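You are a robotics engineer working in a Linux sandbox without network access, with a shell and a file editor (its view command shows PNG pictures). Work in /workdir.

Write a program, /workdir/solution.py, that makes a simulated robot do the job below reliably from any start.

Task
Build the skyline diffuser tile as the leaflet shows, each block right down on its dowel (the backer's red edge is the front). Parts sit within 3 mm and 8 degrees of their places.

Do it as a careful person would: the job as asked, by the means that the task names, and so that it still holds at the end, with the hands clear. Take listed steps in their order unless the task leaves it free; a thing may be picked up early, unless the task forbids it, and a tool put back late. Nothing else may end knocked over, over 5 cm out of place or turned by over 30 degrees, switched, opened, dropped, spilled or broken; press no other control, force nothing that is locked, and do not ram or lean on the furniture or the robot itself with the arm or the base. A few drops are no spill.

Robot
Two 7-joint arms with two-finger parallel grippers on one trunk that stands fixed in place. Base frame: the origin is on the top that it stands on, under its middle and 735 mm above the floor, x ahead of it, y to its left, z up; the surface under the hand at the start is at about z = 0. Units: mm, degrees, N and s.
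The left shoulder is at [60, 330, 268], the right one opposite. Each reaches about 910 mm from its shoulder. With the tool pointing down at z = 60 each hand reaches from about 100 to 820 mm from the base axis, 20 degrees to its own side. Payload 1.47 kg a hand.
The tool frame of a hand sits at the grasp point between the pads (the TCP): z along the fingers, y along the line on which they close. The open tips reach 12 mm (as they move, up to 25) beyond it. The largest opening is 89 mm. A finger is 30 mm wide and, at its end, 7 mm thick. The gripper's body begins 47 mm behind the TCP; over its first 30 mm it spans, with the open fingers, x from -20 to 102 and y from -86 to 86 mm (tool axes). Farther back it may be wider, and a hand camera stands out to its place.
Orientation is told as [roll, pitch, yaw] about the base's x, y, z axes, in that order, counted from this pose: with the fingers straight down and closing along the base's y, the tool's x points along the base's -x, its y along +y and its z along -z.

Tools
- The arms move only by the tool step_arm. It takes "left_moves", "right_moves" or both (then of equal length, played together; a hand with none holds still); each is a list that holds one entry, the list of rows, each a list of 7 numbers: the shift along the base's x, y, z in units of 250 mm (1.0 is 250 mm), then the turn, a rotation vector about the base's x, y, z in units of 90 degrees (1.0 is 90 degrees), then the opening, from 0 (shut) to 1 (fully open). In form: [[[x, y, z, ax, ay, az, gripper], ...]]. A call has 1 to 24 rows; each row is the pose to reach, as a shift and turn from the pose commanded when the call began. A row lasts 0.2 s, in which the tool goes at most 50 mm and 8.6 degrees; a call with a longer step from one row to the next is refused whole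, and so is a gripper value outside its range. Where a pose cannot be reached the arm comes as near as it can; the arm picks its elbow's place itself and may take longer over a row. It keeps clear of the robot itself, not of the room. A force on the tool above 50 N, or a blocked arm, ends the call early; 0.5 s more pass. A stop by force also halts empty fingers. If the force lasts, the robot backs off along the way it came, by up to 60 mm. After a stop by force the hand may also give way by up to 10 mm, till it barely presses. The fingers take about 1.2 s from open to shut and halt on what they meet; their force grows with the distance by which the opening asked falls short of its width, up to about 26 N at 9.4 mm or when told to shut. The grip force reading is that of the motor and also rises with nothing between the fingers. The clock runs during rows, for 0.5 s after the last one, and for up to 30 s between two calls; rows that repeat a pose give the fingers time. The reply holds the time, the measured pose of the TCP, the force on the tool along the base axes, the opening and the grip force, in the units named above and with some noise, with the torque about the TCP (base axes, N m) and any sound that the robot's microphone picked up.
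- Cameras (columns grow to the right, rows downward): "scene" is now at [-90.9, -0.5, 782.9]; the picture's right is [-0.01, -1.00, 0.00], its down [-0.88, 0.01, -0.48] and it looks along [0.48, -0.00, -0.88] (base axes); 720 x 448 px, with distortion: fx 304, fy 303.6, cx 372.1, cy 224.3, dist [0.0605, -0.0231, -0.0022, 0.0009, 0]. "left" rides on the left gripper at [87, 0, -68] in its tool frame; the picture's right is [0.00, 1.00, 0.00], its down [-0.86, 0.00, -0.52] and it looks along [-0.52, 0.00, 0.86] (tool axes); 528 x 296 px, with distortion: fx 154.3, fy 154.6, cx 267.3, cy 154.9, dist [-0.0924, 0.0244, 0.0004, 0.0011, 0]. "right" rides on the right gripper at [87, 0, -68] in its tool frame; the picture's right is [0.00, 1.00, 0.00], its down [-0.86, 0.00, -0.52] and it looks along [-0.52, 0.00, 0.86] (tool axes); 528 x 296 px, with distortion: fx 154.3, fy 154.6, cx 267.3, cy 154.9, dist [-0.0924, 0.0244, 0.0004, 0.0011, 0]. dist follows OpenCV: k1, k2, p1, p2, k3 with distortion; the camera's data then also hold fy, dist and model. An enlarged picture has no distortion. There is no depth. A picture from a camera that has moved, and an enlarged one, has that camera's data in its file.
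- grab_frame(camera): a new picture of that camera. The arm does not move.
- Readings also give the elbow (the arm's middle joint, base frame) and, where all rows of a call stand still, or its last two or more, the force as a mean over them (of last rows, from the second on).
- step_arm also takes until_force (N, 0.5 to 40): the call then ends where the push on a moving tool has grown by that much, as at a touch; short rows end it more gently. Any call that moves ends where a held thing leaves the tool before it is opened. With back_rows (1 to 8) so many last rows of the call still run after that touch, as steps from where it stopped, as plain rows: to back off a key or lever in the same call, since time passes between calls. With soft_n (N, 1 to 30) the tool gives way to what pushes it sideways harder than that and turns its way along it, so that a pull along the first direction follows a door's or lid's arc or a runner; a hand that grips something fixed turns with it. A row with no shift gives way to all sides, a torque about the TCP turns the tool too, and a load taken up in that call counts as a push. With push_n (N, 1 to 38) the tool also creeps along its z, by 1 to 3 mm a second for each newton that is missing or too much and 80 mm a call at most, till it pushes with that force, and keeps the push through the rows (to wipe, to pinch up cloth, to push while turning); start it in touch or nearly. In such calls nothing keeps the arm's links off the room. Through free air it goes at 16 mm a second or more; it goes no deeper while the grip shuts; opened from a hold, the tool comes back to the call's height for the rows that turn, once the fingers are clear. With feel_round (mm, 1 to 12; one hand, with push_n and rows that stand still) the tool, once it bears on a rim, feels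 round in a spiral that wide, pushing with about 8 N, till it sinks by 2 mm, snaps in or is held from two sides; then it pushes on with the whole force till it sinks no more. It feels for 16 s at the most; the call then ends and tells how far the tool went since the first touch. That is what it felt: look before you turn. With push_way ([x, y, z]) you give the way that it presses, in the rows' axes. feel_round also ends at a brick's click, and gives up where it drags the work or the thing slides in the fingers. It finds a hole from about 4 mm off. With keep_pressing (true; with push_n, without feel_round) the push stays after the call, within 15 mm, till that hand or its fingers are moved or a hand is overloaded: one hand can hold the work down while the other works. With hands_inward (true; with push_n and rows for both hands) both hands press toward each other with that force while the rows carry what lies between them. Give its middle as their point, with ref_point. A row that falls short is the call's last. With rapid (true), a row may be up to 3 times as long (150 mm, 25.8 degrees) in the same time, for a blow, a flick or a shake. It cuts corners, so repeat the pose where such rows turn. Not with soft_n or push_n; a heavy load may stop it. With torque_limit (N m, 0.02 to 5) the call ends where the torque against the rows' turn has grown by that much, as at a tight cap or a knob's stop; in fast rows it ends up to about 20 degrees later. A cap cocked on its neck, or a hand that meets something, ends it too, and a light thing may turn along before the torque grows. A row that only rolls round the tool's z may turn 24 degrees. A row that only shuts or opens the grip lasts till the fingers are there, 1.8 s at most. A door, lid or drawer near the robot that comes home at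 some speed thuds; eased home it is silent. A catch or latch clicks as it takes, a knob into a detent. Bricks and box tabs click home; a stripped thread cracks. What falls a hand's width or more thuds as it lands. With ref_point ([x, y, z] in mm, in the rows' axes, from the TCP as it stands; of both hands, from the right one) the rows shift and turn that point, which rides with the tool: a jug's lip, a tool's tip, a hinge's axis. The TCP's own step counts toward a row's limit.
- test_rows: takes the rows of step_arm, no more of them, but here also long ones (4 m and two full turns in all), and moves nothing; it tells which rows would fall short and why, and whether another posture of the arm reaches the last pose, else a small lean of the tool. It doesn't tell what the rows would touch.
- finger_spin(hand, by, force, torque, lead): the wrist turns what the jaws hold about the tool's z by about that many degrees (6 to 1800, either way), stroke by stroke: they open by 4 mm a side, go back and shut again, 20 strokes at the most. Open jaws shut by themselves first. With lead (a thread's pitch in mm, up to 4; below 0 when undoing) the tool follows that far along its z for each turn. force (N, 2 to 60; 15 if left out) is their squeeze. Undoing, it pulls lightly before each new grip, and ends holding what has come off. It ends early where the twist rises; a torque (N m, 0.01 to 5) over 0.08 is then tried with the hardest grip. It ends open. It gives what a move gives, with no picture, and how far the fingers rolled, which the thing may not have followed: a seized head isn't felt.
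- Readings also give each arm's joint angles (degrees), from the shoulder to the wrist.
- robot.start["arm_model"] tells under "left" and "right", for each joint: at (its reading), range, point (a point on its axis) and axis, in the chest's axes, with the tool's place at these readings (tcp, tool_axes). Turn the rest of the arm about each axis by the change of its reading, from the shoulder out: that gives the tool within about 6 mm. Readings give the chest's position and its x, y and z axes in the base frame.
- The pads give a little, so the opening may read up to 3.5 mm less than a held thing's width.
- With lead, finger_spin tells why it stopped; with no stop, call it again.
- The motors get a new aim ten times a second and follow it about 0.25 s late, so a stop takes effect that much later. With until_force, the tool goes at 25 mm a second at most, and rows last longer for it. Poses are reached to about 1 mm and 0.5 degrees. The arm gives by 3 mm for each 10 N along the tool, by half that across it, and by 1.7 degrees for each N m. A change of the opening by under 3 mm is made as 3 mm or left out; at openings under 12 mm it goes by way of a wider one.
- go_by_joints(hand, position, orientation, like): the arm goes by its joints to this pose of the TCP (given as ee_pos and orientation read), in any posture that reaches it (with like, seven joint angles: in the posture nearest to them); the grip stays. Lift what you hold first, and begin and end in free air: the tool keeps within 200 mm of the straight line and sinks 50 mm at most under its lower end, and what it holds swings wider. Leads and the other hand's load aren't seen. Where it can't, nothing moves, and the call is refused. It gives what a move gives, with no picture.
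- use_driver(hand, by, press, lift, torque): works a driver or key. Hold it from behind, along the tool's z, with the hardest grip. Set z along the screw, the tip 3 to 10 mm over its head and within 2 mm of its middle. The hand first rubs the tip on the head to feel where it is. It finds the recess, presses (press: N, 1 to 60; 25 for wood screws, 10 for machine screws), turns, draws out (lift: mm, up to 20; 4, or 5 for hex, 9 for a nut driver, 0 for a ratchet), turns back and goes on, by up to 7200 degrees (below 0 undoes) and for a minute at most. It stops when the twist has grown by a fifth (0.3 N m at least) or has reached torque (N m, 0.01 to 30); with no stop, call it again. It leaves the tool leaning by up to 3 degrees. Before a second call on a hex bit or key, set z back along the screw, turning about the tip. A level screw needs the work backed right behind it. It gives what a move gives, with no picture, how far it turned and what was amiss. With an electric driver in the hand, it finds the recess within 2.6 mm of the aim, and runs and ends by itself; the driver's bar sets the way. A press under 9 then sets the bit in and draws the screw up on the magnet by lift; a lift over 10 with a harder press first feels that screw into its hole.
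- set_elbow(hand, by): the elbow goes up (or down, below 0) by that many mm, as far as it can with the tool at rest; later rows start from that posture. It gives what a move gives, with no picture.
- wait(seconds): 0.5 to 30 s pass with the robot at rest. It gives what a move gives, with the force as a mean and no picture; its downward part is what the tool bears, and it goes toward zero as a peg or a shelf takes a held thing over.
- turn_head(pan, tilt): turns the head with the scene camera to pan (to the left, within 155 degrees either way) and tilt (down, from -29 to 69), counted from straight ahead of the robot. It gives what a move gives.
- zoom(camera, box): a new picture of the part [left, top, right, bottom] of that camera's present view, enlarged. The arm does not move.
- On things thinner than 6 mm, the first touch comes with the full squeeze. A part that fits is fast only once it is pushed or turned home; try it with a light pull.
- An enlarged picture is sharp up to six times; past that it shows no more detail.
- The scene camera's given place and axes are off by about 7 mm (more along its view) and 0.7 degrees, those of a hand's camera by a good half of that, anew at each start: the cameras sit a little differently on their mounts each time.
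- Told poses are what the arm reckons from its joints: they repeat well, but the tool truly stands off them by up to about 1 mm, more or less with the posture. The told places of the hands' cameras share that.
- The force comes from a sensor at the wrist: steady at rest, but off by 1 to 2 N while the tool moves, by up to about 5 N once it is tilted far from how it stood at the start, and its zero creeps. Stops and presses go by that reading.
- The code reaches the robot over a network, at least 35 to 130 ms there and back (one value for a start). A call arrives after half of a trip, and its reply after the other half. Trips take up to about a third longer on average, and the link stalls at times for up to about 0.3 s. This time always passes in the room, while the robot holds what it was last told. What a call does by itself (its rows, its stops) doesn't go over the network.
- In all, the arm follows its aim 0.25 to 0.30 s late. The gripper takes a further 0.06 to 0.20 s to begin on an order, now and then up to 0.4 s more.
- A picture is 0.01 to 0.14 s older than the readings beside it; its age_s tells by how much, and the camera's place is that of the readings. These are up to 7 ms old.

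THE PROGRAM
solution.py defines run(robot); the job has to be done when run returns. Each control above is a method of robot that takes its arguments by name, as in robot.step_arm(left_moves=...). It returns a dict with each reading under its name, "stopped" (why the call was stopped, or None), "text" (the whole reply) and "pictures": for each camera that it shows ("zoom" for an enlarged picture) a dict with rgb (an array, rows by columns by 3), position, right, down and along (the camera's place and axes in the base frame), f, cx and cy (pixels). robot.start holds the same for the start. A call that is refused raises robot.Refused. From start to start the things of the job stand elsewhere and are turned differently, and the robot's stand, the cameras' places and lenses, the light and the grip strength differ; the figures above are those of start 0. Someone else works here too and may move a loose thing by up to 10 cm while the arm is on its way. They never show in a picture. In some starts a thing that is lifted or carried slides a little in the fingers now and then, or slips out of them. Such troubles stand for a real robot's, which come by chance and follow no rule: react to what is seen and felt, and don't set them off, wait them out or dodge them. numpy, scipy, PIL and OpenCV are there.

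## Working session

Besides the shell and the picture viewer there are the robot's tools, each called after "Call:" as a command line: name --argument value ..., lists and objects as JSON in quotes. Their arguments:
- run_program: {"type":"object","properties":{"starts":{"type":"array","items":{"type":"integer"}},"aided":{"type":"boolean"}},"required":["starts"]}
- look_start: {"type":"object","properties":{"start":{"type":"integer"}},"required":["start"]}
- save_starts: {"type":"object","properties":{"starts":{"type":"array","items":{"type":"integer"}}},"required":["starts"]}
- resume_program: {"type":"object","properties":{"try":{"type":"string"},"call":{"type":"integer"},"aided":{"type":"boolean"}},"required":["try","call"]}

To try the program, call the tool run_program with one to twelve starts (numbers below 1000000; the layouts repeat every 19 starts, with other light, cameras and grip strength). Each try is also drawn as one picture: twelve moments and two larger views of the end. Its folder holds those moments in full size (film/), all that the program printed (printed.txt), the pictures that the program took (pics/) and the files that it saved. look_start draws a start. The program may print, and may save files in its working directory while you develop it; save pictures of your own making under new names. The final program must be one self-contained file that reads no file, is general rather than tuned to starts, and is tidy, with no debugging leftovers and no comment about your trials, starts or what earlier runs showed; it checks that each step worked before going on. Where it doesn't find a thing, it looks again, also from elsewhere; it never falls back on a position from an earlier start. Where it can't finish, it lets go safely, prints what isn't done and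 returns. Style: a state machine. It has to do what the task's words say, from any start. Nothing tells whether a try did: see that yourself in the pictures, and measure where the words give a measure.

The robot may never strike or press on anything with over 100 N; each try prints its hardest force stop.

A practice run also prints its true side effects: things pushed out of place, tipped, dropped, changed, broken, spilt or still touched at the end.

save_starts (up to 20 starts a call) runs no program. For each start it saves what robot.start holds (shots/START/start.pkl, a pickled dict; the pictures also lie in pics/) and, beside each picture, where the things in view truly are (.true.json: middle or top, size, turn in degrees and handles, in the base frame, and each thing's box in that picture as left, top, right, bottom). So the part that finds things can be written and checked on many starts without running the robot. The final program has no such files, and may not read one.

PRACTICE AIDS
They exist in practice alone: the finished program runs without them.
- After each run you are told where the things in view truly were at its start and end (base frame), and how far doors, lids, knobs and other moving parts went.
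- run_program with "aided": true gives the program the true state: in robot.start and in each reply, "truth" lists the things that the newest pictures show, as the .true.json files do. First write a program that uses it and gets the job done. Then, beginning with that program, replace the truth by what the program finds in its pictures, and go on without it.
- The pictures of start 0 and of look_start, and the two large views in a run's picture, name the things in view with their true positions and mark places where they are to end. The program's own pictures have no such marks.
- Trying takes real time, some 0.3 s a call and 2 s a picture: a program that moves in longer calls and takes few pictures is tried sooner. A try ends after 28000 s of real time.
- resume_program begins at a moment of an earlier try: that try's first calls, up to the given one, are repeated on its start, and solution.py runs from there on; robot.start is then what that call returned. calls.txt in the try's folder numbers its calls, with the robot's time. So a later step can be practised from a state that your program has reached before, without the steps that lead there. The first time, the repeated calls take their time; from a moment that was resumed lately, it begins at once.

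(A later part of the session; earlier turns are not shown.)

```bash
cd /workdir; ls -R runs/002_start0; cat runs/002_start0/calls.txt; cat runs/002_start0/printed.txt | head -40
```

```text
runs/002_start0:
calls.txt
film
film.png
pics
printed.txt
solution.py

runs/002_start0/film:
00_0s.png
01_0s.png
02_0s.png
03_5s.png
04_5s.png
05_5s.png
06_5s.png
07_5s.png
08_5s.png
09_6s.png
10_6s.png
11_6s.png

runs/002_start0/pics:
000_left.json
000_left.png
000_right.json
000_right.png
000_scene.json
000_scene.png
002_zoom.json
002_zoom.png
003_zoom.json
003_zoom.png
004_zoom.json
004_zoom.png
007_zoom.json
007_zoom.png
008_zoom.json
008_zoom.png
1 2.4 s step_arm
2 2.5 s zoom
3 2.6 s zoom
4 2.7 s zoom
5 5.4 s step_arm
6 5.5 s zoom
7 5.6 s zoom
time: 2.4
left_ee_pos: [380.2, 330.9, 329.9]
left_orientation: [-0.1, -0.1, -0.1]
left_wrist_force: [0.1, 0.1, -0.1]
left_torque: [-0.03, 0.02, -0.01]
left_gripper_width: 88.8
left_gripper_force: 0.0
left_joint angles: [42.6, -37.8, -30.4, 128.1, -18.0, 85.8, -160.9]
left_elbow: [-28.0, 447.1, 527.1]
right_ee_pos: [379.7, -330.0, 329.6]
right_orientation: [0.1, 0.0, -0.1]
right_wrist_force: [-0.6, 0.2, 0.1]
right_torque: [-0.03, -0.08, 0.01]
right_gripper_width: 88.8
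right_gripper_force: 0.0
right_joint angles: [52.4, -41.7, -36.0, 127.6, -23.0, 88.3, -155.2]
right_elbow: [-14.9, -478.0, 515.0]
left joints allow a turn about the tool's z of: [80.0, -360.0]
right joints allow a turn about the tool's z of: [360.0, -80.0]
chest position: [-0.1, -0.0, 268.2]
chest axes: [[1.0, 0.0, 0.0], [0.0, 1.0, 0.0], [0.0, 0.0, 1.0]]
head pan, tilt: [-0.4, 61.2]
dict_keys(['stopped', 'text', 'time', 'left_ee_pos', 'left_orientation', 'left_wrist_force', 'left_torque', 'left_gripper_width', 'left_gripper_force', 'left_joint angles', 'left_elbow', 'right_ee_pos', 'right_orientation', 'right_wrist_force', 'right_torque', 'right_gripper_width', 'right_gripper_force', 'right_joint angles', 'right_elbow', "left joints allow a turn about the tool's z of", "right joints allow a turn about the tool's z of", 'chest position', 'chest axes', 'head pan, tilt', 'truth', 'pictures']) dict_keys([])
3.26 times; it has an f, cx and cy of its own
{'position': array([-9.090e+01, -5.000e-01,  7.829e+02]), 'right': array([-0.0073, -1.    ,  0.    ]), 'down': array([-0.8766,  0.0064, -0.4812]), 'along': array([ 0.4811, -0.0035, -0.8766]), 'f': 992.4, 'cx': 335.1, 'cy': 492.7, 'age_s': 0.031, 'rgb': (450, 720, 3)}
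3.75 times; it has an f, cx and cy of its own
{'position': array([-9.090e+01, -5.000e-01,  7.829e+02]), 'right': array([-0.0073, -1.    ,  0.    ]), 'down': array([-0.8766,  0.0064, -0.4812]), 'along': array([ 0.4811, -0.0035, -0.8766]), 'f': 1141.1, 'cx': 378.9, 'cy': 222.0, 'age_s': 0.041, 'rgb': (450, 720, 3)}
2.82 times; it has an f, cx and cy of its own
{'position': array([-9.090e+01, -5.000e-01,  7.829e+02]), 'right': array([-0.0073, -1.    ,  0.    ]), 'down': array([-0.8766,  0.0064, -0.4812]), 'along': array([ 0.4811, -0.0035, -0.8766]), 'f': 858.3, 'cx': 638.5, 'cy': 250.5, 'age_s': 0.027, 'rgb': (450, 720, 3)}
time: 5.4
left_ee_pos: [380.2, 330.5, 330.0]
left_orientation: [0.0, -0.1, -0.1]
left_wrist_force: [0.1, 0.2, -0.1]
left_torque: [-0.04, 0.01, -0.01]
left_gripper_width: 88.8
left_gripper_force: 0.2
left_joint angles: [42.7, -37.8, -30.3, 128.1, -18.1, 85.8, -160.9]
left_elbow: [-28.0, 447.1, 527.1]
right_ee_pos: [400.3, 1.1, 200.0]
right_orientation: [-0.2, 0.1, -0.1]
```

```bash
cd /workdir; python3 -c "
import cv2, numpy as np
a=[cv2.imread(f'runs/002_start{s}/pics/{n}_zoom.png') for s in (0,4) for n in ('002','003')]
cv2.imwrite('/tmp/a.png',np.vstack([np.hstack(a[:2]),np.hstack(a[2:])]))
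a=[cv2.imread(f'runs/002_start{s}/pics/{n}_zoom.png') for s in (0,4) for n in ('007','008')]
cv2.imwrite('/tmp/b.png',cv2.resize(np.vstack([np.hstack(a[:2]),np.hstack(a[2:])]),None,fx=1.5,fy=1.5))
"
```

```text
(no output)
```

View /tmp/a.png

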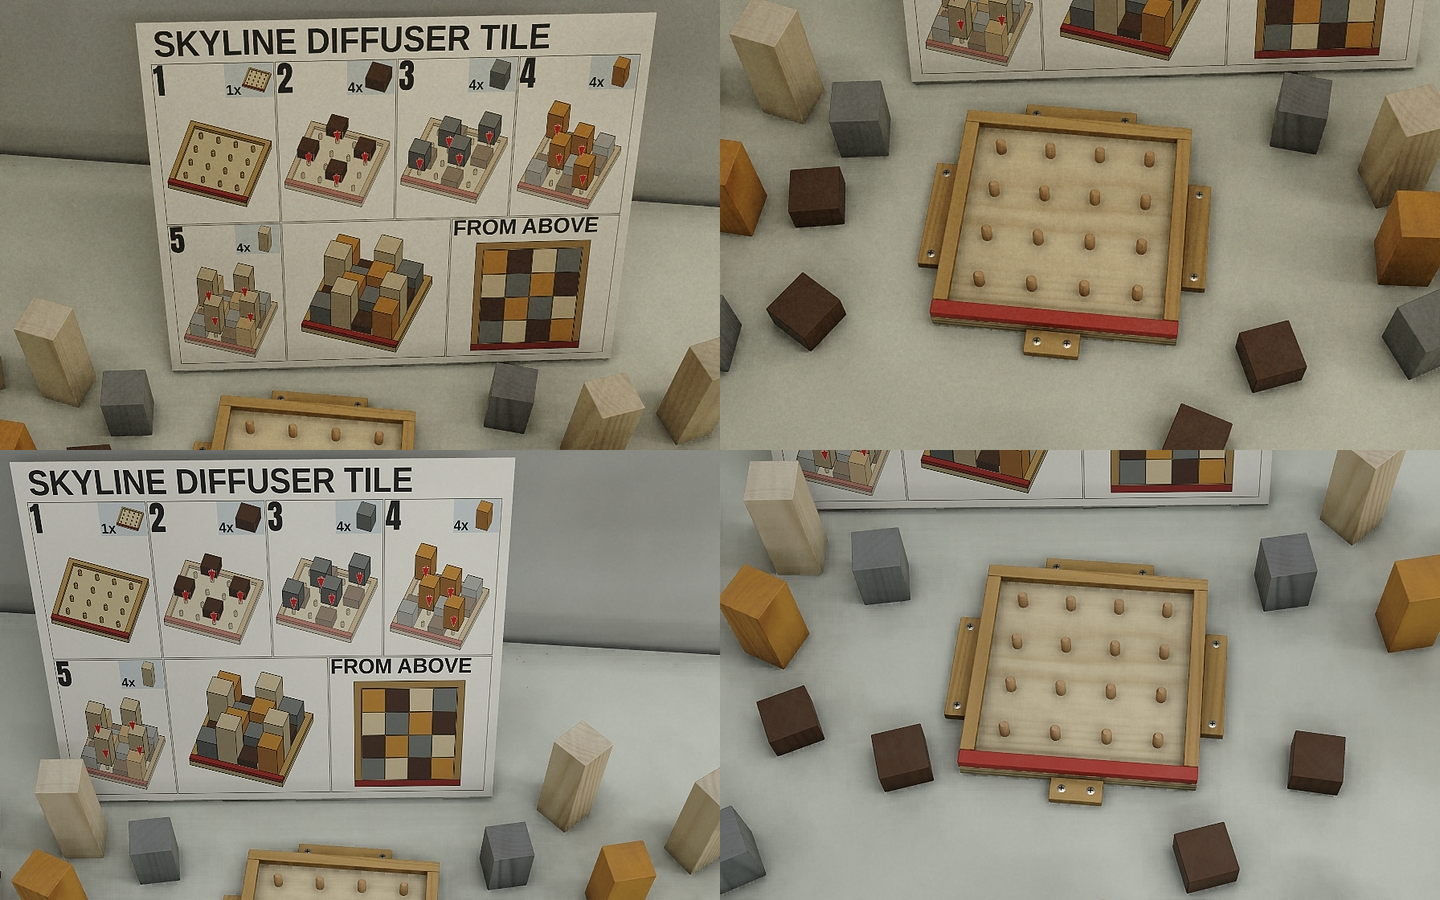

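View /tmp/b.png

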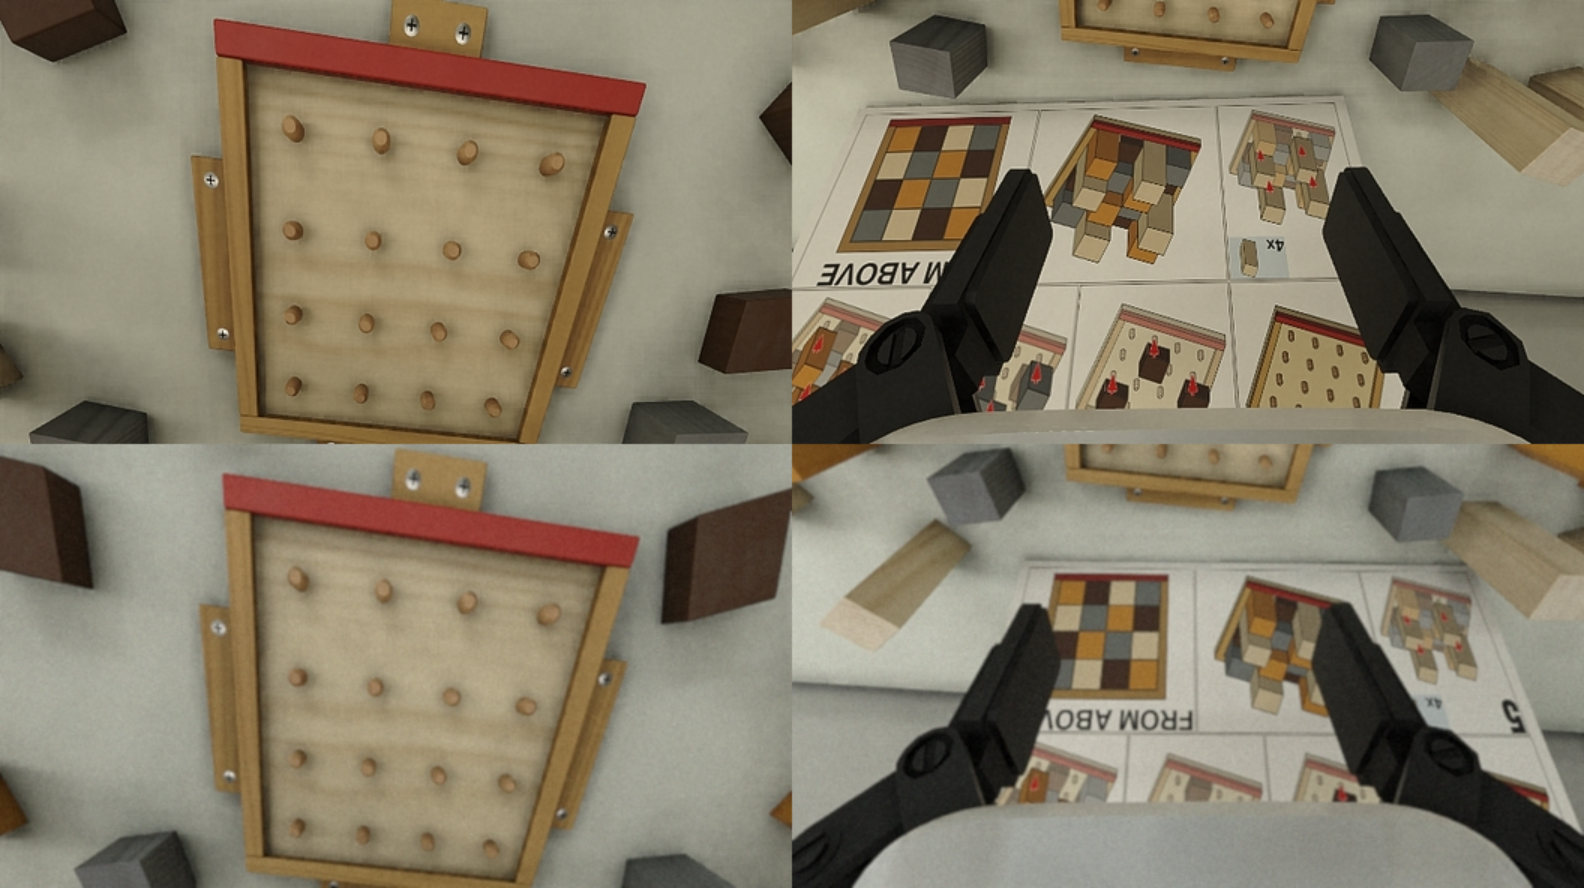

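View /workdir/runs/002_start0/film.png

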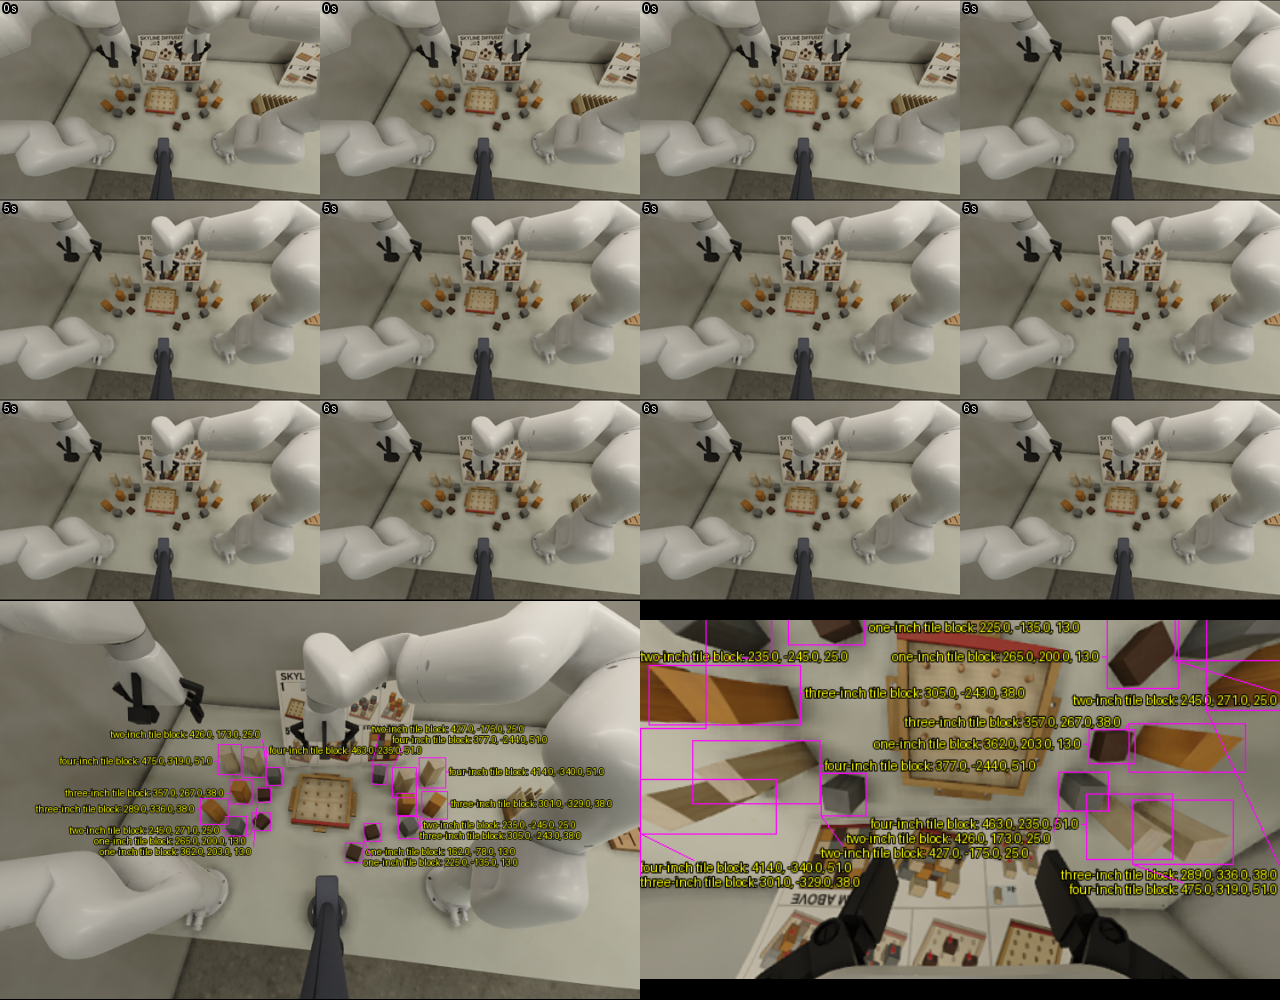

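```bash
mkdir -p /workdir/dev; cd /workdir; cat > dev/base.py <<'EOF'
import numpy as np, pickle, cv2
from scipy.spatial.transform import Rotation as Rot
R0=np.diag([-1.,1,-1])
def down(yaw,pitch=0): return Rot.from_euler('z',yaw,degrees=True).as_matrix()@Rot.from_euler('y',pitch,degrees=True).as_matrix()@R0
def proj(c,P):
    d=np.atleast_2d(P)-c['position']
    z=d@c['along']; x=d@c['right']/z; y=d@c['down']/z
    if 'dist' in c:
        k1,k2,p1,p2,k3=c['dist']; r2=x*x+y*y; g=1+k1*r2+k2*r2*r2
        x,y=x*g+2*p1*x*y+p2*(r2+2*x*x), y*g+p1*(r2+2*y*y)+2*p2*x*y
    return np.stack([c['cx']+c['f']*x, c['cy']+c.get('fy',c['f'])*y],-1)
class B:
    def __init__(s,robot):
        s.robot=robot; s.r=robot.start; s.grip={'left':1,'right':1}; s.log=[]
        s.mount={}
        for h in ('left','right'):
            c=robot.start['pictures'][h]; p,R=s.pose(h)
            s.mount[h]=(R.T@(c['position']-p),R.T@np.array([c['right'],c['down'],c['along']]).T,c)
    def pose(s,h):
        return np.array(s.r[h+'_ee_pos']), Rot.from_euler('xyz',s.r[h+'_orientation'],degrees=True).as_matrix()@R0
    def rows(s,h,p,R,g,step=40,hold=1):
        p0,Rc=s.pose(h); d=np.array(p)-p0; rv=Rot.from_matrix(R@Rc.T).as_rotvec(degrees=True)
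        n=int(max(1,np.ceil(np.linalg.norm(d)/step),np.ceil(np.linalg.norm(rv)/8)))
        return [list(d*min(i+1,n)/n/250)+list(rv*min(i+1,n)/n/90)+[g] for i in range(n+hold)]
    def go(s,h,p,R,g=None,step=40,hold=1,**kw):
        if g is not None: s.grip[h]=g
        while True:
            rows=s.rows(h,p,R,s.grip[h],step,hold)
            s.r=s.robot.step_arm(**{h+'_moves':[rows[:24]]},**kw)
            if len(rows)<=24 or s.r['stopped']: break
        if s.r['stopped']: print('STOP',s.r['stopped'])
        return s.r
    def cam(s,h):
        if h=='scene': return s.robot.start['pictures']['scene']
        t,M,c=s.mount[h]; p,R=s.pose(h); A=R@M
        return dict(c,position=p+R@t,right=A[:,0],down=A[:,1],along=A[:,2])
    def zoom(s,h,P,tag=''):
        c=s.cam(h); uv=proj(c,np.array(P,float)); H,W=c['rgb'].shape[:2]
        lo=np.maximum(uv.min(0),0); hi=np.minimum(uv.max(0),[W,H])
        z=s.robot.zoom(camera=h,box=[int(lo[0]),int(lo[1]),int(hi[0]),int(hi[1])])
        s.log.append(dict(tag=tag,cam=h,pic=z['pictures']['zoom'],pose=None if h=='scene' else s.pose(h),truth=z.get('truth')))
        return z['pictures']['zoom']
    def save(s): pickle.dump(s.log,open('log.pkl','wb'))
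def boxpts(c,hx,hy,z0,z1): return [[c[0]+a*hx,c[1]+b*hy,z] for a in(-1,1) for b in(-1,1) for z in(z0,z1)]
EOF
cat dev/base.py > solution.py; cat >> solution.py <<'EOF'
def run(robot):
    b=B(robot)
    b.go('left',[380,330,330],down(0))
    C=np.array([324,19.,15])
    for yaw,off,z in [(0,40,150),(0,0,120),(0,80,120),(-45,40,150),(-90,40,150),(-135,40,150),(-170,40,150),(-90,40,220),(0,60,220)]:
        u=np.array([np.cos(np.radians(yaw)),np.sin(np.radians(yaw)),0])
        p=C+u*off; p[2]=z
        b.go('right',p,down(yaw),hold=3)
        print(yaw,b.r['right_ee_pos'],b.r['right_orientation'],b.r['right_joint angles'],b.r.get("right joints allow a turn about the tool's z of"))
        b.zoom('right',boxpts(C,100,100,0,25))
    b.go('right',[324,19,70],down(0),hold=3)
    b.zoom('right',boxpts(C,40,40,0,25))
    b.zoom('right',boxpts(C-[80,0,0],20,40,0,25))
    b.go('right',[324,19,120],down(0),g=0,hold=8)
    b.go('right',[170,60,120],down(0))
    for g in (0,38/89,55/89):
        b.go('right',[170,60,40],down(0),g=g,hold=8)
        r=b.go('right',[170,60,10],down(0),step=2,until_force=3)
        print(g,r['text'])
    b.go('right',[170,60,120],down(0))
    b.save()
EOF
```

```text
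(no output)
```

Call:
run_program --starts '[0]' --aided true

```text
start 0: the program ran to its end; ended at 49 s after 31 calls; force stops 0; side effects: none; picture: runs/003_start0/film.png
truly, at the start (base frame, mm): three-inch tile block middle [357.0, 267.0, 38.0], turned -100.0 degrees; one-inch tile block middle [265.0, 200.0, 13.0], turned -128.0 degrees; four-inch tile block middle [463.0, 235.0, 51.0], turned -110.0 degrees; two-inch tile block middle [245.0, 271.0, 25.0], turned -97.0 degrees; four-inch tile block middle [377.0, -244.0, 51.0], turned -75.0 degrees; two-inch tile block middle [235.0, -245.0, 25.0], turned -67.0 degrees; three-inch tile block middle [305.0, -243.0, 38.0], turned -93.0 degrees; one-inch tile block middle [162.0, -78.0, 13.0], turned -114.0 degrees; one-inch tile block middle [362.0, 203.0, 13.0], turned -86.0 degrees; three-inch tile block middle [289.0, 336.0, 38.0], turned -125.0 degrees; two-inch tile block middle [426.0, 173.0, 25.0], turned -88.0 degrees; four-inch tile block middle [475.0, 319.0, 51.0], turned -76.0 degrees; two-inch tile block middle [427.0, -175.0, 25.0], turned -103.0 degrees; four-inch tile block middle [414.0, -340.0, 51.0], turned 19.0 degrees; one-inch tile block middle [225.0, -135.0, 13.0], turned -75.0 degrees; three-inch tile block middle [301.0, -329.0, 38.0], turned -130.0 degrees
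truly, at the end (base frame, mm): three-inch tile block middle [357.0, 267.0, 38.0], turned -100.0 degrees; one-inch tile block middle [265.0, 200.0, 13.0], turned -128.0 degrees; four-inch tile block middle [463.0, 235.0, 51.0], turned -110.0 degrees; two-inch tile block middle [245.0, 271.0, 25.0], turned -97.0 degrees; four-inch tile block middle [377.0, -244.0, 51.0], turned -75.0 degrees; two-inch tile block middle [235.0, -245.0, 25.0], turned -67.0 degrees; three-inch tile block middle [305.0, -243.0, 38.0], turned -93.0 degrees; one-inch tile block middle [162.0, -78.0, 13.0], turned -114.0 degrees; one-inch tile block middle [362.0, 203.0, 13.0], turned -86.0 degrees; three-inch tile block middle [289.0, 336.0, 38.0], turned -125.0 degrees; two-inch tile block middle [426.0, 173.0, 25.0], turned -88.0 degrees; four-inch tile block middle [475.0, 319.0, 51.0], turned -76.0 degrees; two-inch tile block middle [427.0, -175.0, 25.0], turned -103.0 degrees; four-inch tile block middle [414.0, -340.0, 51.0], turned 19.0 degrees; one-inch tile block middle [225.0, -135.0, 13.0], turned -75.0 degrees; three-inch tile block middle [301.0, -329.0, 38.0], turned -130.0 degrees
, [0.0, 1.0, 0.0], [0.0, 0.0, 1.0]]
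head pan, tilt: [-0.4, 61.2]
stopped in row 10 (right hand): the force on the tool changed by as much as was asked; the commanded pose now lies on the row's line, as far along as the tool got
STOP stopped in row 10 (right hand): the force on the tool changed by as much as was asked; the commanded pose now lies on the row's line, as far along as the tool got
0.42696629213483145 time: 42.2
left_ee_pos: [379.7, 330.1, 330.2]
left_orientation: [-0.1, -0.1, -0.1]
left_wrist_force: [0.4, 0.3, 0.0]
left_torque: [-0.04, 0.05, -0.01]
left_gripper_width: 88.8
left_gripper_force: 0.1
left_joint angles: [42.6, -37.8, -30.2, 128.1, -18.0, 85.9, -160.8]
left_elbow: [-28.0, 447.1, 527.1]
right_ee_pos: [170.2, 60.4, 24.7]
right_orientation: [0.1, 0.0, -0.1]
right_wrist_force: [0.1, -0.3, 1.0]
right_torque: [-0.04, 0.01, -0.01]
right_gripper_width: 37.9
right_gripper_force: 0.2
right_joint angles: [94.2, 12.1, -18.9, 142.5, 9.0, 26.3, -112.3]
right_elbow: [68.9, -218.9, 544.0]
right joints allow a turn about the tool's z of: [320.0, -70.0]
chest position: [-0.1, -0.0, 268.2]
chest axes: [[1.0, 0.0, 0.0], [0.0, 1.0, 0.0], [0.0, 0.0, 1.0]]
head pan, tilt: [-0.4, 61.2]
stopped in row 10 (right hand): the force on the tool changed by as much as was asked; the commanded pose now lies on the row's line, as far along as the tool got
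STOP stopped in row 11 (right hand): the force on the tool changed by as much as was asked; the commanded pose now lies on the row's line, as far along as the tool got
0.6179775280898876 time: 47.5
left_ee_pos: [379.7, 330.1, 330.2]
left_orientation: [0.0, -0.1, -0.1]
left_wrist_force: [0.3, 0.3, -0.1]
left_torque: [-0.04, 0.04, 0.0]
left_gripper_width: 88.8
left_gripper_force: 0.1
left_joint angles: [42.6, -37.8, -30.2, 128.1, -18.0, 85.9, -160.8]
left_elbow: [-28.0, 447.1, 527.1]
right_ee_pos: [169.6, 59.5, 22.4]
right_orientation: [0.1, 0.0, -0.1]
right_wrist_force: [0.2, 0.4, 0.8]
right_torque: [-0.08, 0.01, 0.0]
right_gripper_width: 55.2
right_gripper_force: 0.0
right_joint angles: [93.5, 12.3, -18.2, 142.6, 8.9, 25.9, -112.2]
right_elbow: [69.9, -218.0, 543.9]
right joints allow a turn about the tool's z of: [320.0, -70.0]
chest position: [-0.1, -0.0, 268.2]
chest axes: [[1.0, 0.0, 0.0], [0.0, 1.0, 0.0], [0.0, 0.0, 1.0]]
head pan, tilt: [-0.4, 61.2]
stopped in row 11 (right hand): the force on the tool changed by as much as was asked; the commanded pose now lies on the row's line, as far along as the tool got
```

```bash
cd /workdir; head -10 runs/003_start0/printed.txt; grep right_ee runs/003_start0/printed.txt; ls runs/003_start0 runs/003_start0/pics | head -12; cat > dev/mont.py <<'EOF'
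import cv2, numpy as np
def mont(ims,cols,fn,scale=1):
    h=max(i.shape[0] for i in ims); w=max(i.shape[1] for i in ims)
    ims=[cv2.copyMakeBorder(i,0,h-i.shape[0],0,w-i.shape[1],0) for i in ims]
    while len(ims)%cols: ims.append(ims[0]*0)
    m=np.vstack([np.hstack(ims[i:i+cols]) for i in range(0,len(ims),cols)])
    if scale!=1: m=cv2.resize(m,None,fx=scale,fy=scale,interpolation=cv2.INTER_AREA if scale<1 else cv2.INTER_CUBIC)
    cv2.imwrite(fn,m[...,::-1])
EOF
cd dev; python3 -c "
import pickle; from mont import *
L=pickle.load(open('../runs/003_start0/log.pkl','rb'))
mont([l['pic']['rgb'] for l in L],3,'/tmp/a.png')
print([l['pic']['f'] for l in L])
"
```

```text
0 [363.8, 18.6, 149.7] [0.0, 0.0, -0.1] [73.7, 4.6, -25.1, 125.7, 2.6, 50.2, -132.9] [310.0, -40.0]
0 [324.3, 19.1, 120.9] [0.0, 0.0, -0.1] [75.4, 3.0, -22.6, 132.8, 1.7, 44.4, -128.3] [300.0, -40.0]
0 [403.7, 19.7, 119.4] [0.0, 0.0, 0.0] [72.1, 13.3, -27.6, 121.2, 8.4, 47.2, -140.6] [350.0, -40.0]
-45 [352.9, -9.5, 150.1] [0.3, 0.1, -44.6] [76.4, -1.2, -28.8, 131.9, -0.7, 48.9, -87.3] [260.0, -80.0]
-90 [323.1, -20.7, 150.7] [-0.2, -0.2, -90.3] [73.8, -6.4, -23.9, 137.0, -3.4, 49.1, -37.4] [210.0, -140.0]
-135 [296.5, -9.5, 149.7] [0.0, 0.0, -134.9] [70.9, -7.7, -17.1, 138.9, -3.1, 48.5, 10.9] [160.0, -190.0]
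-170 [284.0, 11.4, 149.1] [0.1, 0.0, -169.8] [69.0, -5.6, -12.2, 136.8, -1.6, 48.7, 47.8] [120.0, -220.0]
-90 [324.3, -20.7, 220.6] [-0.1, 0.2, -90.3] [76.0, -12.7, -25.1, 130.4, -5.9, 61.1, -35.4] [210.0, -180.0]
0 [384.0, 19.2, 220.3] [0.0, 0.0, 0.2] [75.9, 2.0, -29.1, 116.3, 1.1, 62.0, -133.9] [310.0, -40.0]
STOP stopped in row 10 (right hand): the force on the tool changed by as much as was asked; the commanded pose now lies on the row's line, as far along as the tool got
right_ee_pos: [170.6, 59.9, 24.7]
right_ee_pos: [170.2, 60.4, 24.7]
right_ee_pos: [169.6, 59.5, 22.4]
runs/003_start0:
calls.txt
film
film.png
log.pkl
pics
printed.txt
solution.py

runs/003_start0/pics:
000_left.json
000_left.png
[254.3, 283.1, 209.4, 220.0, 254.3, 220.0, 234.8, 335.7, 308.0, 563.1, 600.1]
```

View /tmp/a.png

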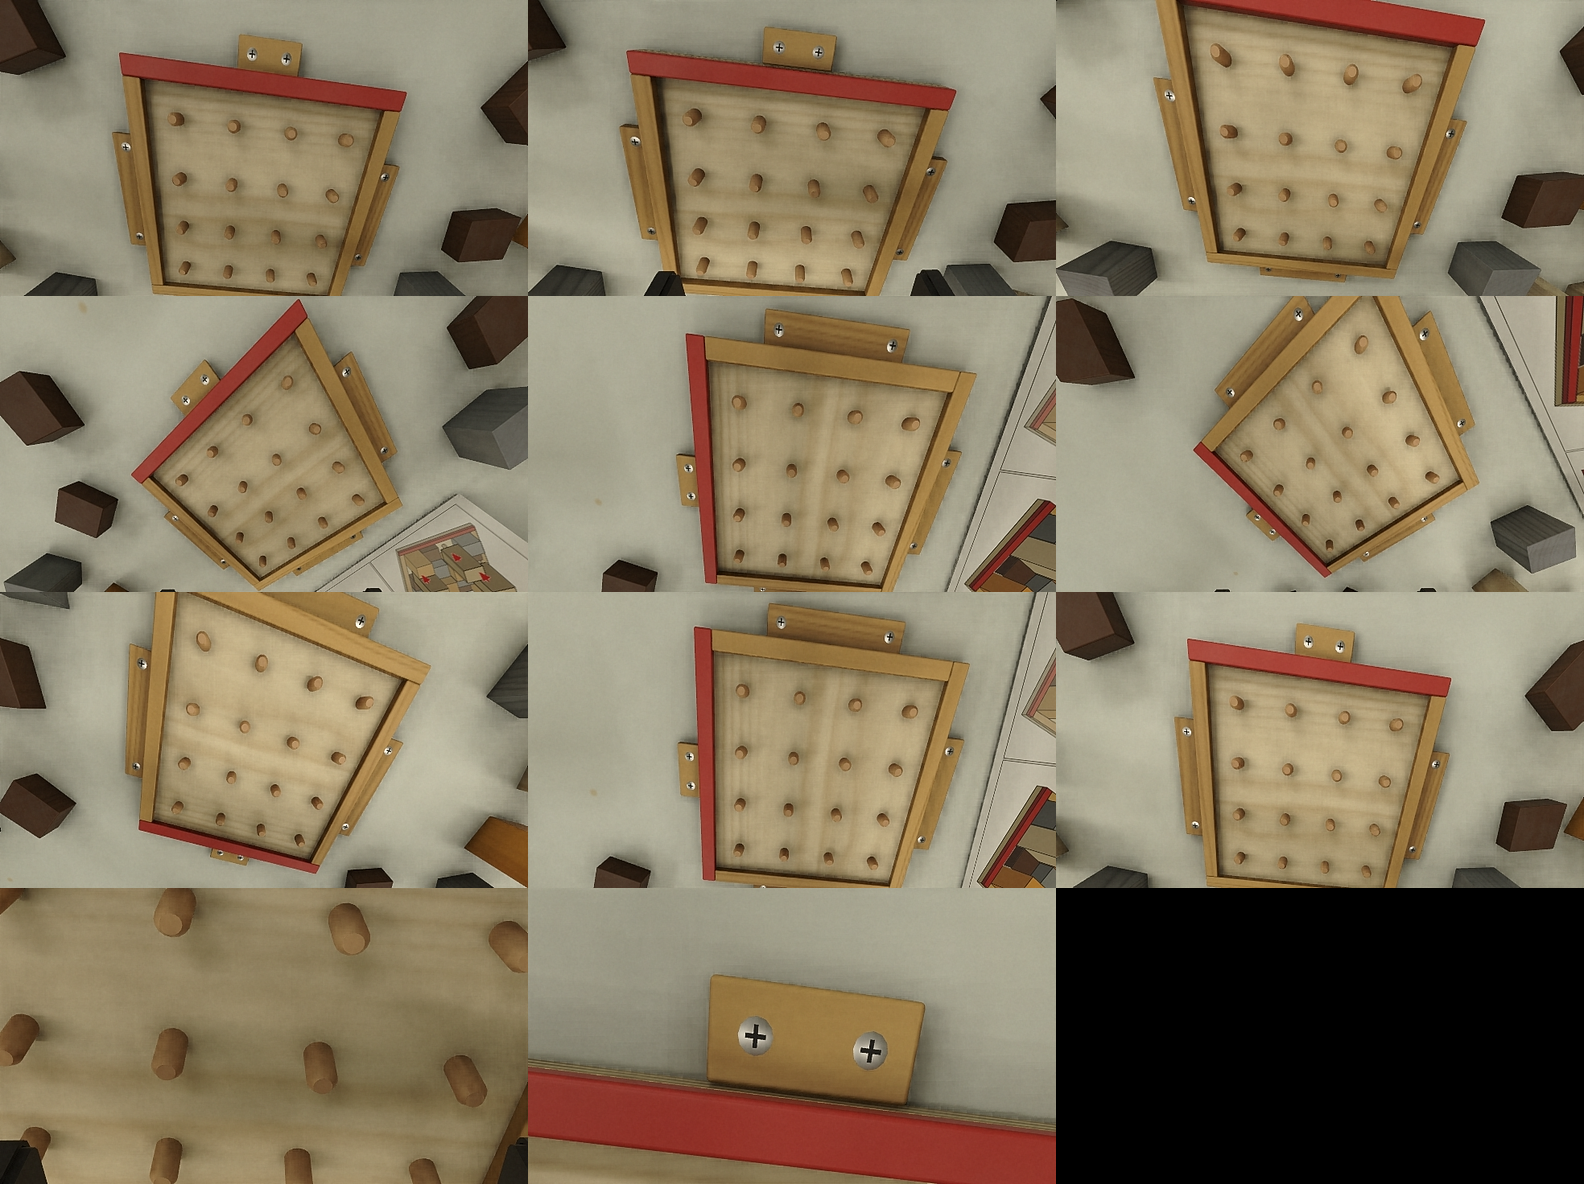

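```bash
cd /workdir/dev; cat > m1.py <<'EOF'
import pickle, numpy as np, cv2
from base import *; from mont import mont
from scipy.optimize import least_squares
from scipy.ndimage import gaussian_filter1d
L=pickle.load(open('../runs/003_start0/log.pkl','rb'))
def corr(c,d):
    A=np.array([c['right'],c['down'],c['along']]).T
    A2=A@Rot.from_rotvec(d[3:6],degrees=True).as_matrix()
    return dict(c,position=c['position']+A@d[:3],right=A2[:,0],down=A2[:,1],along=A2[:,2])
def ray(c,u,v,z):
    d=c['along']+c['right']*(u-c['cx'])/c['f']+c['down']*(v-c['cy'])/c['f']
    return c['position']+d*(z-c['position'][2])/d[2]
# manual
for z in (15,20,25):
    print(z,[ray(L[0]['pic'],*uv,z).round(1) for uv in [(120,53),(406,92),(122,75),(146,81),(380,109),(162,284)]])
    print(z,[ray(L[8]['pic'],u-1056,v-592,z).round(1) for u,v in [(1188,639),(1451,678),(1237,703),(1396,724),(1241,860),(1367,873)]])
    print(z,[ray(L[4]['pic'],u-528,v-296,z).round(1) for u,v in [(686,334),(706,582),(976,373)]])
EOF
python3 m1.py
```

```text
15 [array([243.3, -70.1,  15. ]), array([263.5, 111.9,  15. ]), array([254.2, -72. ,  15. ]), array([257.3, -57.4,  15. ]), array([273. ,  97.1,  15. ]), array([415.8, -80.4,  15. ])]
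15 [array([243.5, -69.7,  15. ]), array([263.7, 111.4,  15. ]), array([278.7, -41.6,  15. ]), array([291.3,  76.2,  15. ]), array([399. , -54.1,  15. ]), array([411.5,  64.3,  15. ])]
15 [array([259.5, 105.6,  15. ]), array([239. , -77.6,  15. ]), array([441.5,  85.8,  15. ])]
20 [array([244.1, -67.9,  20. ]), array([263.9, 109.7,  20. ]), array([254.7, -69.8,  20. ]), array([257.8, -55.6,  20. ]), array([273.1,  95.1,  20. ]), array([412.4, -78. ,  20. ])]
20 [array([244.5, -68.1,  20. ]), array([264.3, 109.7,  20. ]), array([279.1, -40.5,  20. ]), array([291.4,  75.2,  20. ]), array([397.1, -52.8,  20. ]), array([409.5,  63.5,  20. ])]
20 [array([261.1, 104.6,  20. ]), array([241.1, -74.1,  20. ]), array([438.6,  85.3,  20. ])]
25 [array([245. , -65.7,  25. ]), array([264.2, 107.4,  25. ]), array([255.3, -67.5,  25. ]), array([258.3, -53.7,  25. ]), array([273.1,  93.2,  25. ]), array([409. , -75.5,  25. ])]
25 [array([245.5, -66.4,  25. ]), array([264.9, 108.1,  25. ]), array([279.4, -39.4,  25. ]), array([291.5,  74.1,  25. ]), array([395.3, -51.5,  25. ]), array([407.4,  62.6,  25. ])]
25 [array([262.7, 103.7,  25. ]), array([243.1, -70.5,  25. ]), array([435.7,  84.8,  25. ])]
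```

```bash
cd /workdir/dev; cat > m2.py <<'EOF'
exec(open('m1.py').read().split('# manual')[0])
def samp(img,xy): return cv2.remap(img,xy[...,0].astype('f4'),xy[...,1].astype('f4'),cv2.INTER_LINEAR,borderMode=cv2.BORDER_REPLICATE)
def world(p,loc):
    a=np.radians(p[2]); c,s=np.cos(a),np.sin(a)
    return np.stack([p[0]+c*loc[:,0]-s*loc[:,1],p[1]+s*loc[:,0]+c*loc[:,1],loc[:,2]],1)
# p: x,y,yaw,zr,A,Bi, cam6
def model(p,dt=0):
    out=[]
    for r in (p[4],p[5]):
        for k in range(4):
            t=np.linspace(-68,68,18)+dt
            n=np.array([[1,0],[0,1],[-1,0],[0,-1]][k]); tt=np.array([-n[1],n[0]])
            out.append(np.c_[n*r+t[:,None]*tt,np.full(len(t),p[3])])
    return world(p,np.vstack(out))
p=np.array([343,10,-6.3,20,89,78,0,0,0,0,0,0.])
V=L[:9]
for it,rad in enumerate([10,6,4,2,2,1.5]):
    obs=[]
    for l in V:
        c=corr(l['pic'],p[6:]); img=cv2.cvtColor(l['pic']['rgb'].astype('f4')/255,cv2.COLOR_RGB2Lab)*np.array([.5,1,1],'f4')
        uv=proj(c,model(p)); t=proj(c,model(p,1))-uv; t/=np.linalg.norm(t,axis=1)[:,None]; n=np.c_[-t[:,1],t[:,0]]
        s=np.arange(-rad-2,rad+2.01,.25)
        prof=np.mean([samp(img,uv[:,None]+n[:,None]*s[None,:,None]+t[:,None]*k) for k in (-2,-1,0,1,2)],0)
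        g=np.linalg.norm(gaussian_filter1d(prof,3,axis=1,order=1),axis=2); g[:,np.abs(s)>rad]=0
        i=g.argmax(1); ok=(uv>6).all(1)&(uv<[522,290]).all(1)&(np.abs(s[i])<rad)
        obs.append((uv+n*s[i][:,None],n,ok))
    def res(p):
        M=model(p)
        return np.concatenate([((proj(corr(l['pic'],p[6:]),M)-o[0])*o[1]).sum(1)*o[2] for l,o in zip(V,obs)]+[p[6:9]/10,p[9:]/1])
    r=least_squares(res,p,loss='cauchy',f_scale=rad/4); p=r.x
    print(p.round(2),np.median(np.abs(r.fun)))
print(np.median(r.fun[:-6].reshape(9,8,18),2).round(2))
ims=[]
for l in [L[i] for i in (1,4,6,9)]:
    c=corr(l['pic'],p[6:]); im=cv2.resize(l['pic']['rgb'],None,fx=3,fy=3,interpolation=cv2.INTER_CUBIC)
    for u in proj(c,model(p)): cv2.circle(im,tuple(((u+.5)*3-.5).round().astype(int)),1,(0,0,255),-1)
    for i in range(4):
        for j in range(4):
            a=np.linspace(0,2*np.pi,16,endpoint=False)
            for z,rr in ((24,2.5),(12,4)):
                P=world(p,np.c_[(i-1.5)*39.1+rr*np.cos(a),(j-1.5)*39.1+rr*np.sin(a),a*0+z])
                for u in proj(c,P): cv2.circle(im,tuple(((u+.5)*3-.5).round().astype(int)),1,(0,255,255) if z>15 else (0,255,0),-1)
    ims.append(im[:,300:1300])
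mont(ims,2,'/tmp/a.png',.8)
np.save('p0.npy',p)
EOF
python3 m2.py
```

```text
[ 3.3903e+02  9.6100e+00 -6.5700e+00  1.0910e+01  8.9980e+01  7.8670e+01
 -2.3100e+00 -7.3900e+00  6.6200e+00  3.1000e-01  2.8000e-01  3.5000e-01] 0.3741513017295322
[ 3.3881e+02  9.7000e+00 -6.5700e+00  9.3100e+00  8.9870e+01  7.8570e+01
 -2.0500e+00 -8.3400e+00  8.2700e+00  3.6000e-01  2.1000e-01  3.2000e-01] 0.2500387937717032
[ 3.3882e+02  9.7100e+00 -6.5500e+00  9.3100e+00  8.9810e+01  7.8620e+01
 -2.1300e+00 -8.3700e+00  8.3900e+00  3.6000e-01  2.3000e-01  3.0000e-01] 0.2376963972539201
[ 3.3886e+02  9.7200e+00 -6.5300e+00 -8.0200e+00  8.9890e+01  7.8870e+01
 -2.1600e+00 -1.7450e+01  2.2990e+01  3.1000e-01  2.3000e-01  2.9000e-01] 0.20288781169435166
[ 3.3888e+02  9.7200e+00 -6.5300e+00 -4.6800e+00  8.9900e+01  7.8900e+01
 -2.1900e+00 -1.5720e+01  2.0100e+01  3.1000e-01  2.4000e-01  2.9000e-01] 0.24518561962159052
[ 3.3886e+02  9.7300e+00 -6.5300e+00 -7.1400e+00  8.9970e+01  7.9020e+01
 -2.1400e+00 -1.6890e+01  2.2020e+01  3.1000e-01  2.3000e-01  2.9000e-01] 0.20107640099194535
[[ 0.    0.24 -0.19  0.1   0.    0.06  0.43 -0.46]
 [ 0.   -0.05 -0.33  0.18  0.   -0.2   0.77  0.01]
 [ 0.2  -0.05  0.    0.18  0.13 -0.22  0.35 -0.48]
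 [ 0.2   0.12 -0.2   0.22  0.24  0.    0.64 -0.23]
 [ 0.18  0.29  0.01  0.    0.01  0.55  0.   -0.  ]
 [ 0.19 -0.33 -0.    0.2  -0.22  0.87  0.05  0.  ]
 [-0.03  0.01 -0.   -0.19 -0.68 -0.38  0.05 -0.49]
 [ 0.24  0.27 -0.22  0.    0.06  0.39  1.13 -0.2 ]
 [ 0.    0.02 -0.2   0.23  0.    0.    0.89  0.05]]
```

View /tmp/a.png

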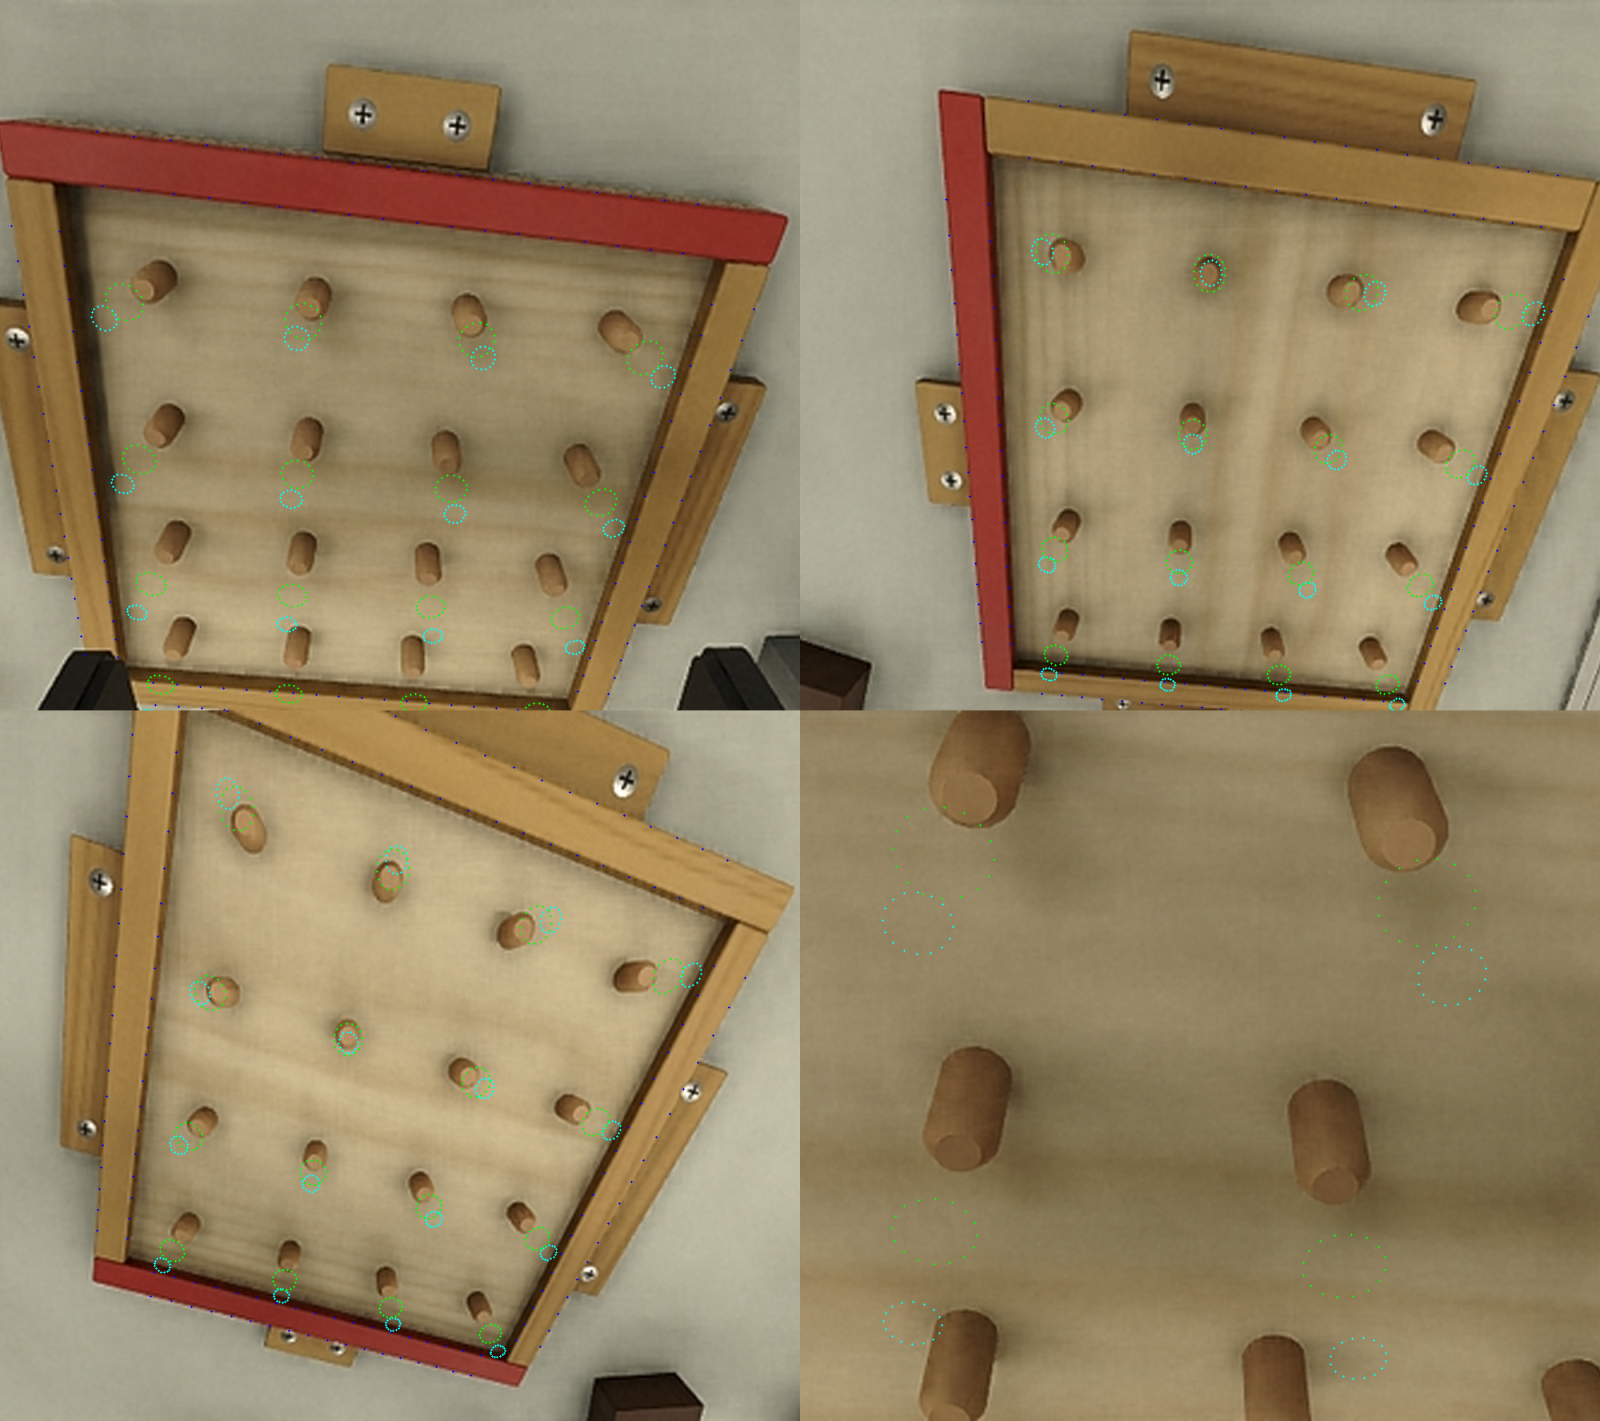

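```bash
cd /workdir; cat dev/base.py > solution.py; cat >> solution.py <<'EOF'
def run(robot):
    b=B(robot)
    b.go('left',[380,330,330],down(0))
    a=np.radians(-6.53); ex=np.array([np.cos(a),np.sin(a),0]); ey=np.array([-ex[1],ex[0],0]); C=np.array([338.86,9.72,0])
    b.go('right',C+[0,0,150],down(-6.53),g=0,hold=4)
    for name,(i,j) in dict(plate=(0,0),plate2=(39,39),dowel=(19.7,19.7),rim=(0,-85),red=(-85,0),table=(-150,0)).items():
        P=C+ex*i+ey*j
        b.go('right',P+[0,0,70],down(-6.53),hold=2)
        r=b.go('right',P+[0,0,20],down(-6.53),step=3,until_force=3)
        r=robot.wait(seconds=.5); b.r=r
        print(name,r['right_ee_pos'],r['right_wrist_force'])
        b.go('right',P+[0,0,70],down(-6.53),hold=0)
    # pick one-inch block
    b.go('right',[225,-135,120],down(-75),g=.65,hold=4)
    b.zoom('right',boxpts([225,-135],35,35,0,30),'pre')
    b.go('right',[225,-135,35],down(-75),hold=2)
    b.zoom('right',boxpts([225,-135],35,35,0,30),'at')
    r=b.go('right',[225,-135,35],down(-75),g=0,hold=6)
    print(r['text'])
    b.go('right',[225,-135,150],down(-75),hold=2)
    b.zoom('right',boxpts([225,-135],35,35,110,150),'held')
    print(robot.grab_frame(camera='right')['text'])
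    b.go('right',[300,-135,300],down(-90),hold=2)
    b.go('right',[300,-50,300],down(90,0)@np.eye(3) if 0 else down(-90,0),hold=2)
    R=Rot.from_euler('x',90,degrees=True).as_matrix()@down(-90)
    b.go('right',[300,-50,300],R,hold=2)
    print(b.r['right_ee_pos'],b.r['right_orientation'])
    b.zoom('scene',boxpts([300,-100,300],100,130,290,310),'side')
    b.go('left',[300,230,330],down(0))
    b.go('left',[300,150,330],down(-90,-40))
    print(b.r['left_ee_pos'],b.r['left_orientation'])
    b.zoom('left',boxpts([300,-25,300],30,10,270,330),'hole')
    b.zoom('left',boxpts([300,-25,300],130,10,200,420),'front')
    b.go('left',[300,300,330],down(0))
    R=Rot.from_euler('y',90,degrees=True).as_matrix()@R
    b.go('right',[300,-50,300],R,hold=2)
    print(b.r['right_ee_pos'],b.r['right_orientation'])
    b.zoom('scene',boxpts([300,-100,300],100,130,290,310),'side')
    b.save()
EOF
sed -i 's/^        if s.r\[.stopped.\]: print.*/        if s.r["stopped"] and "until_force" not in kw: print("STOP",s.r["stopped"])/' dev/base.py solution.py
```

```text
(no output)
```

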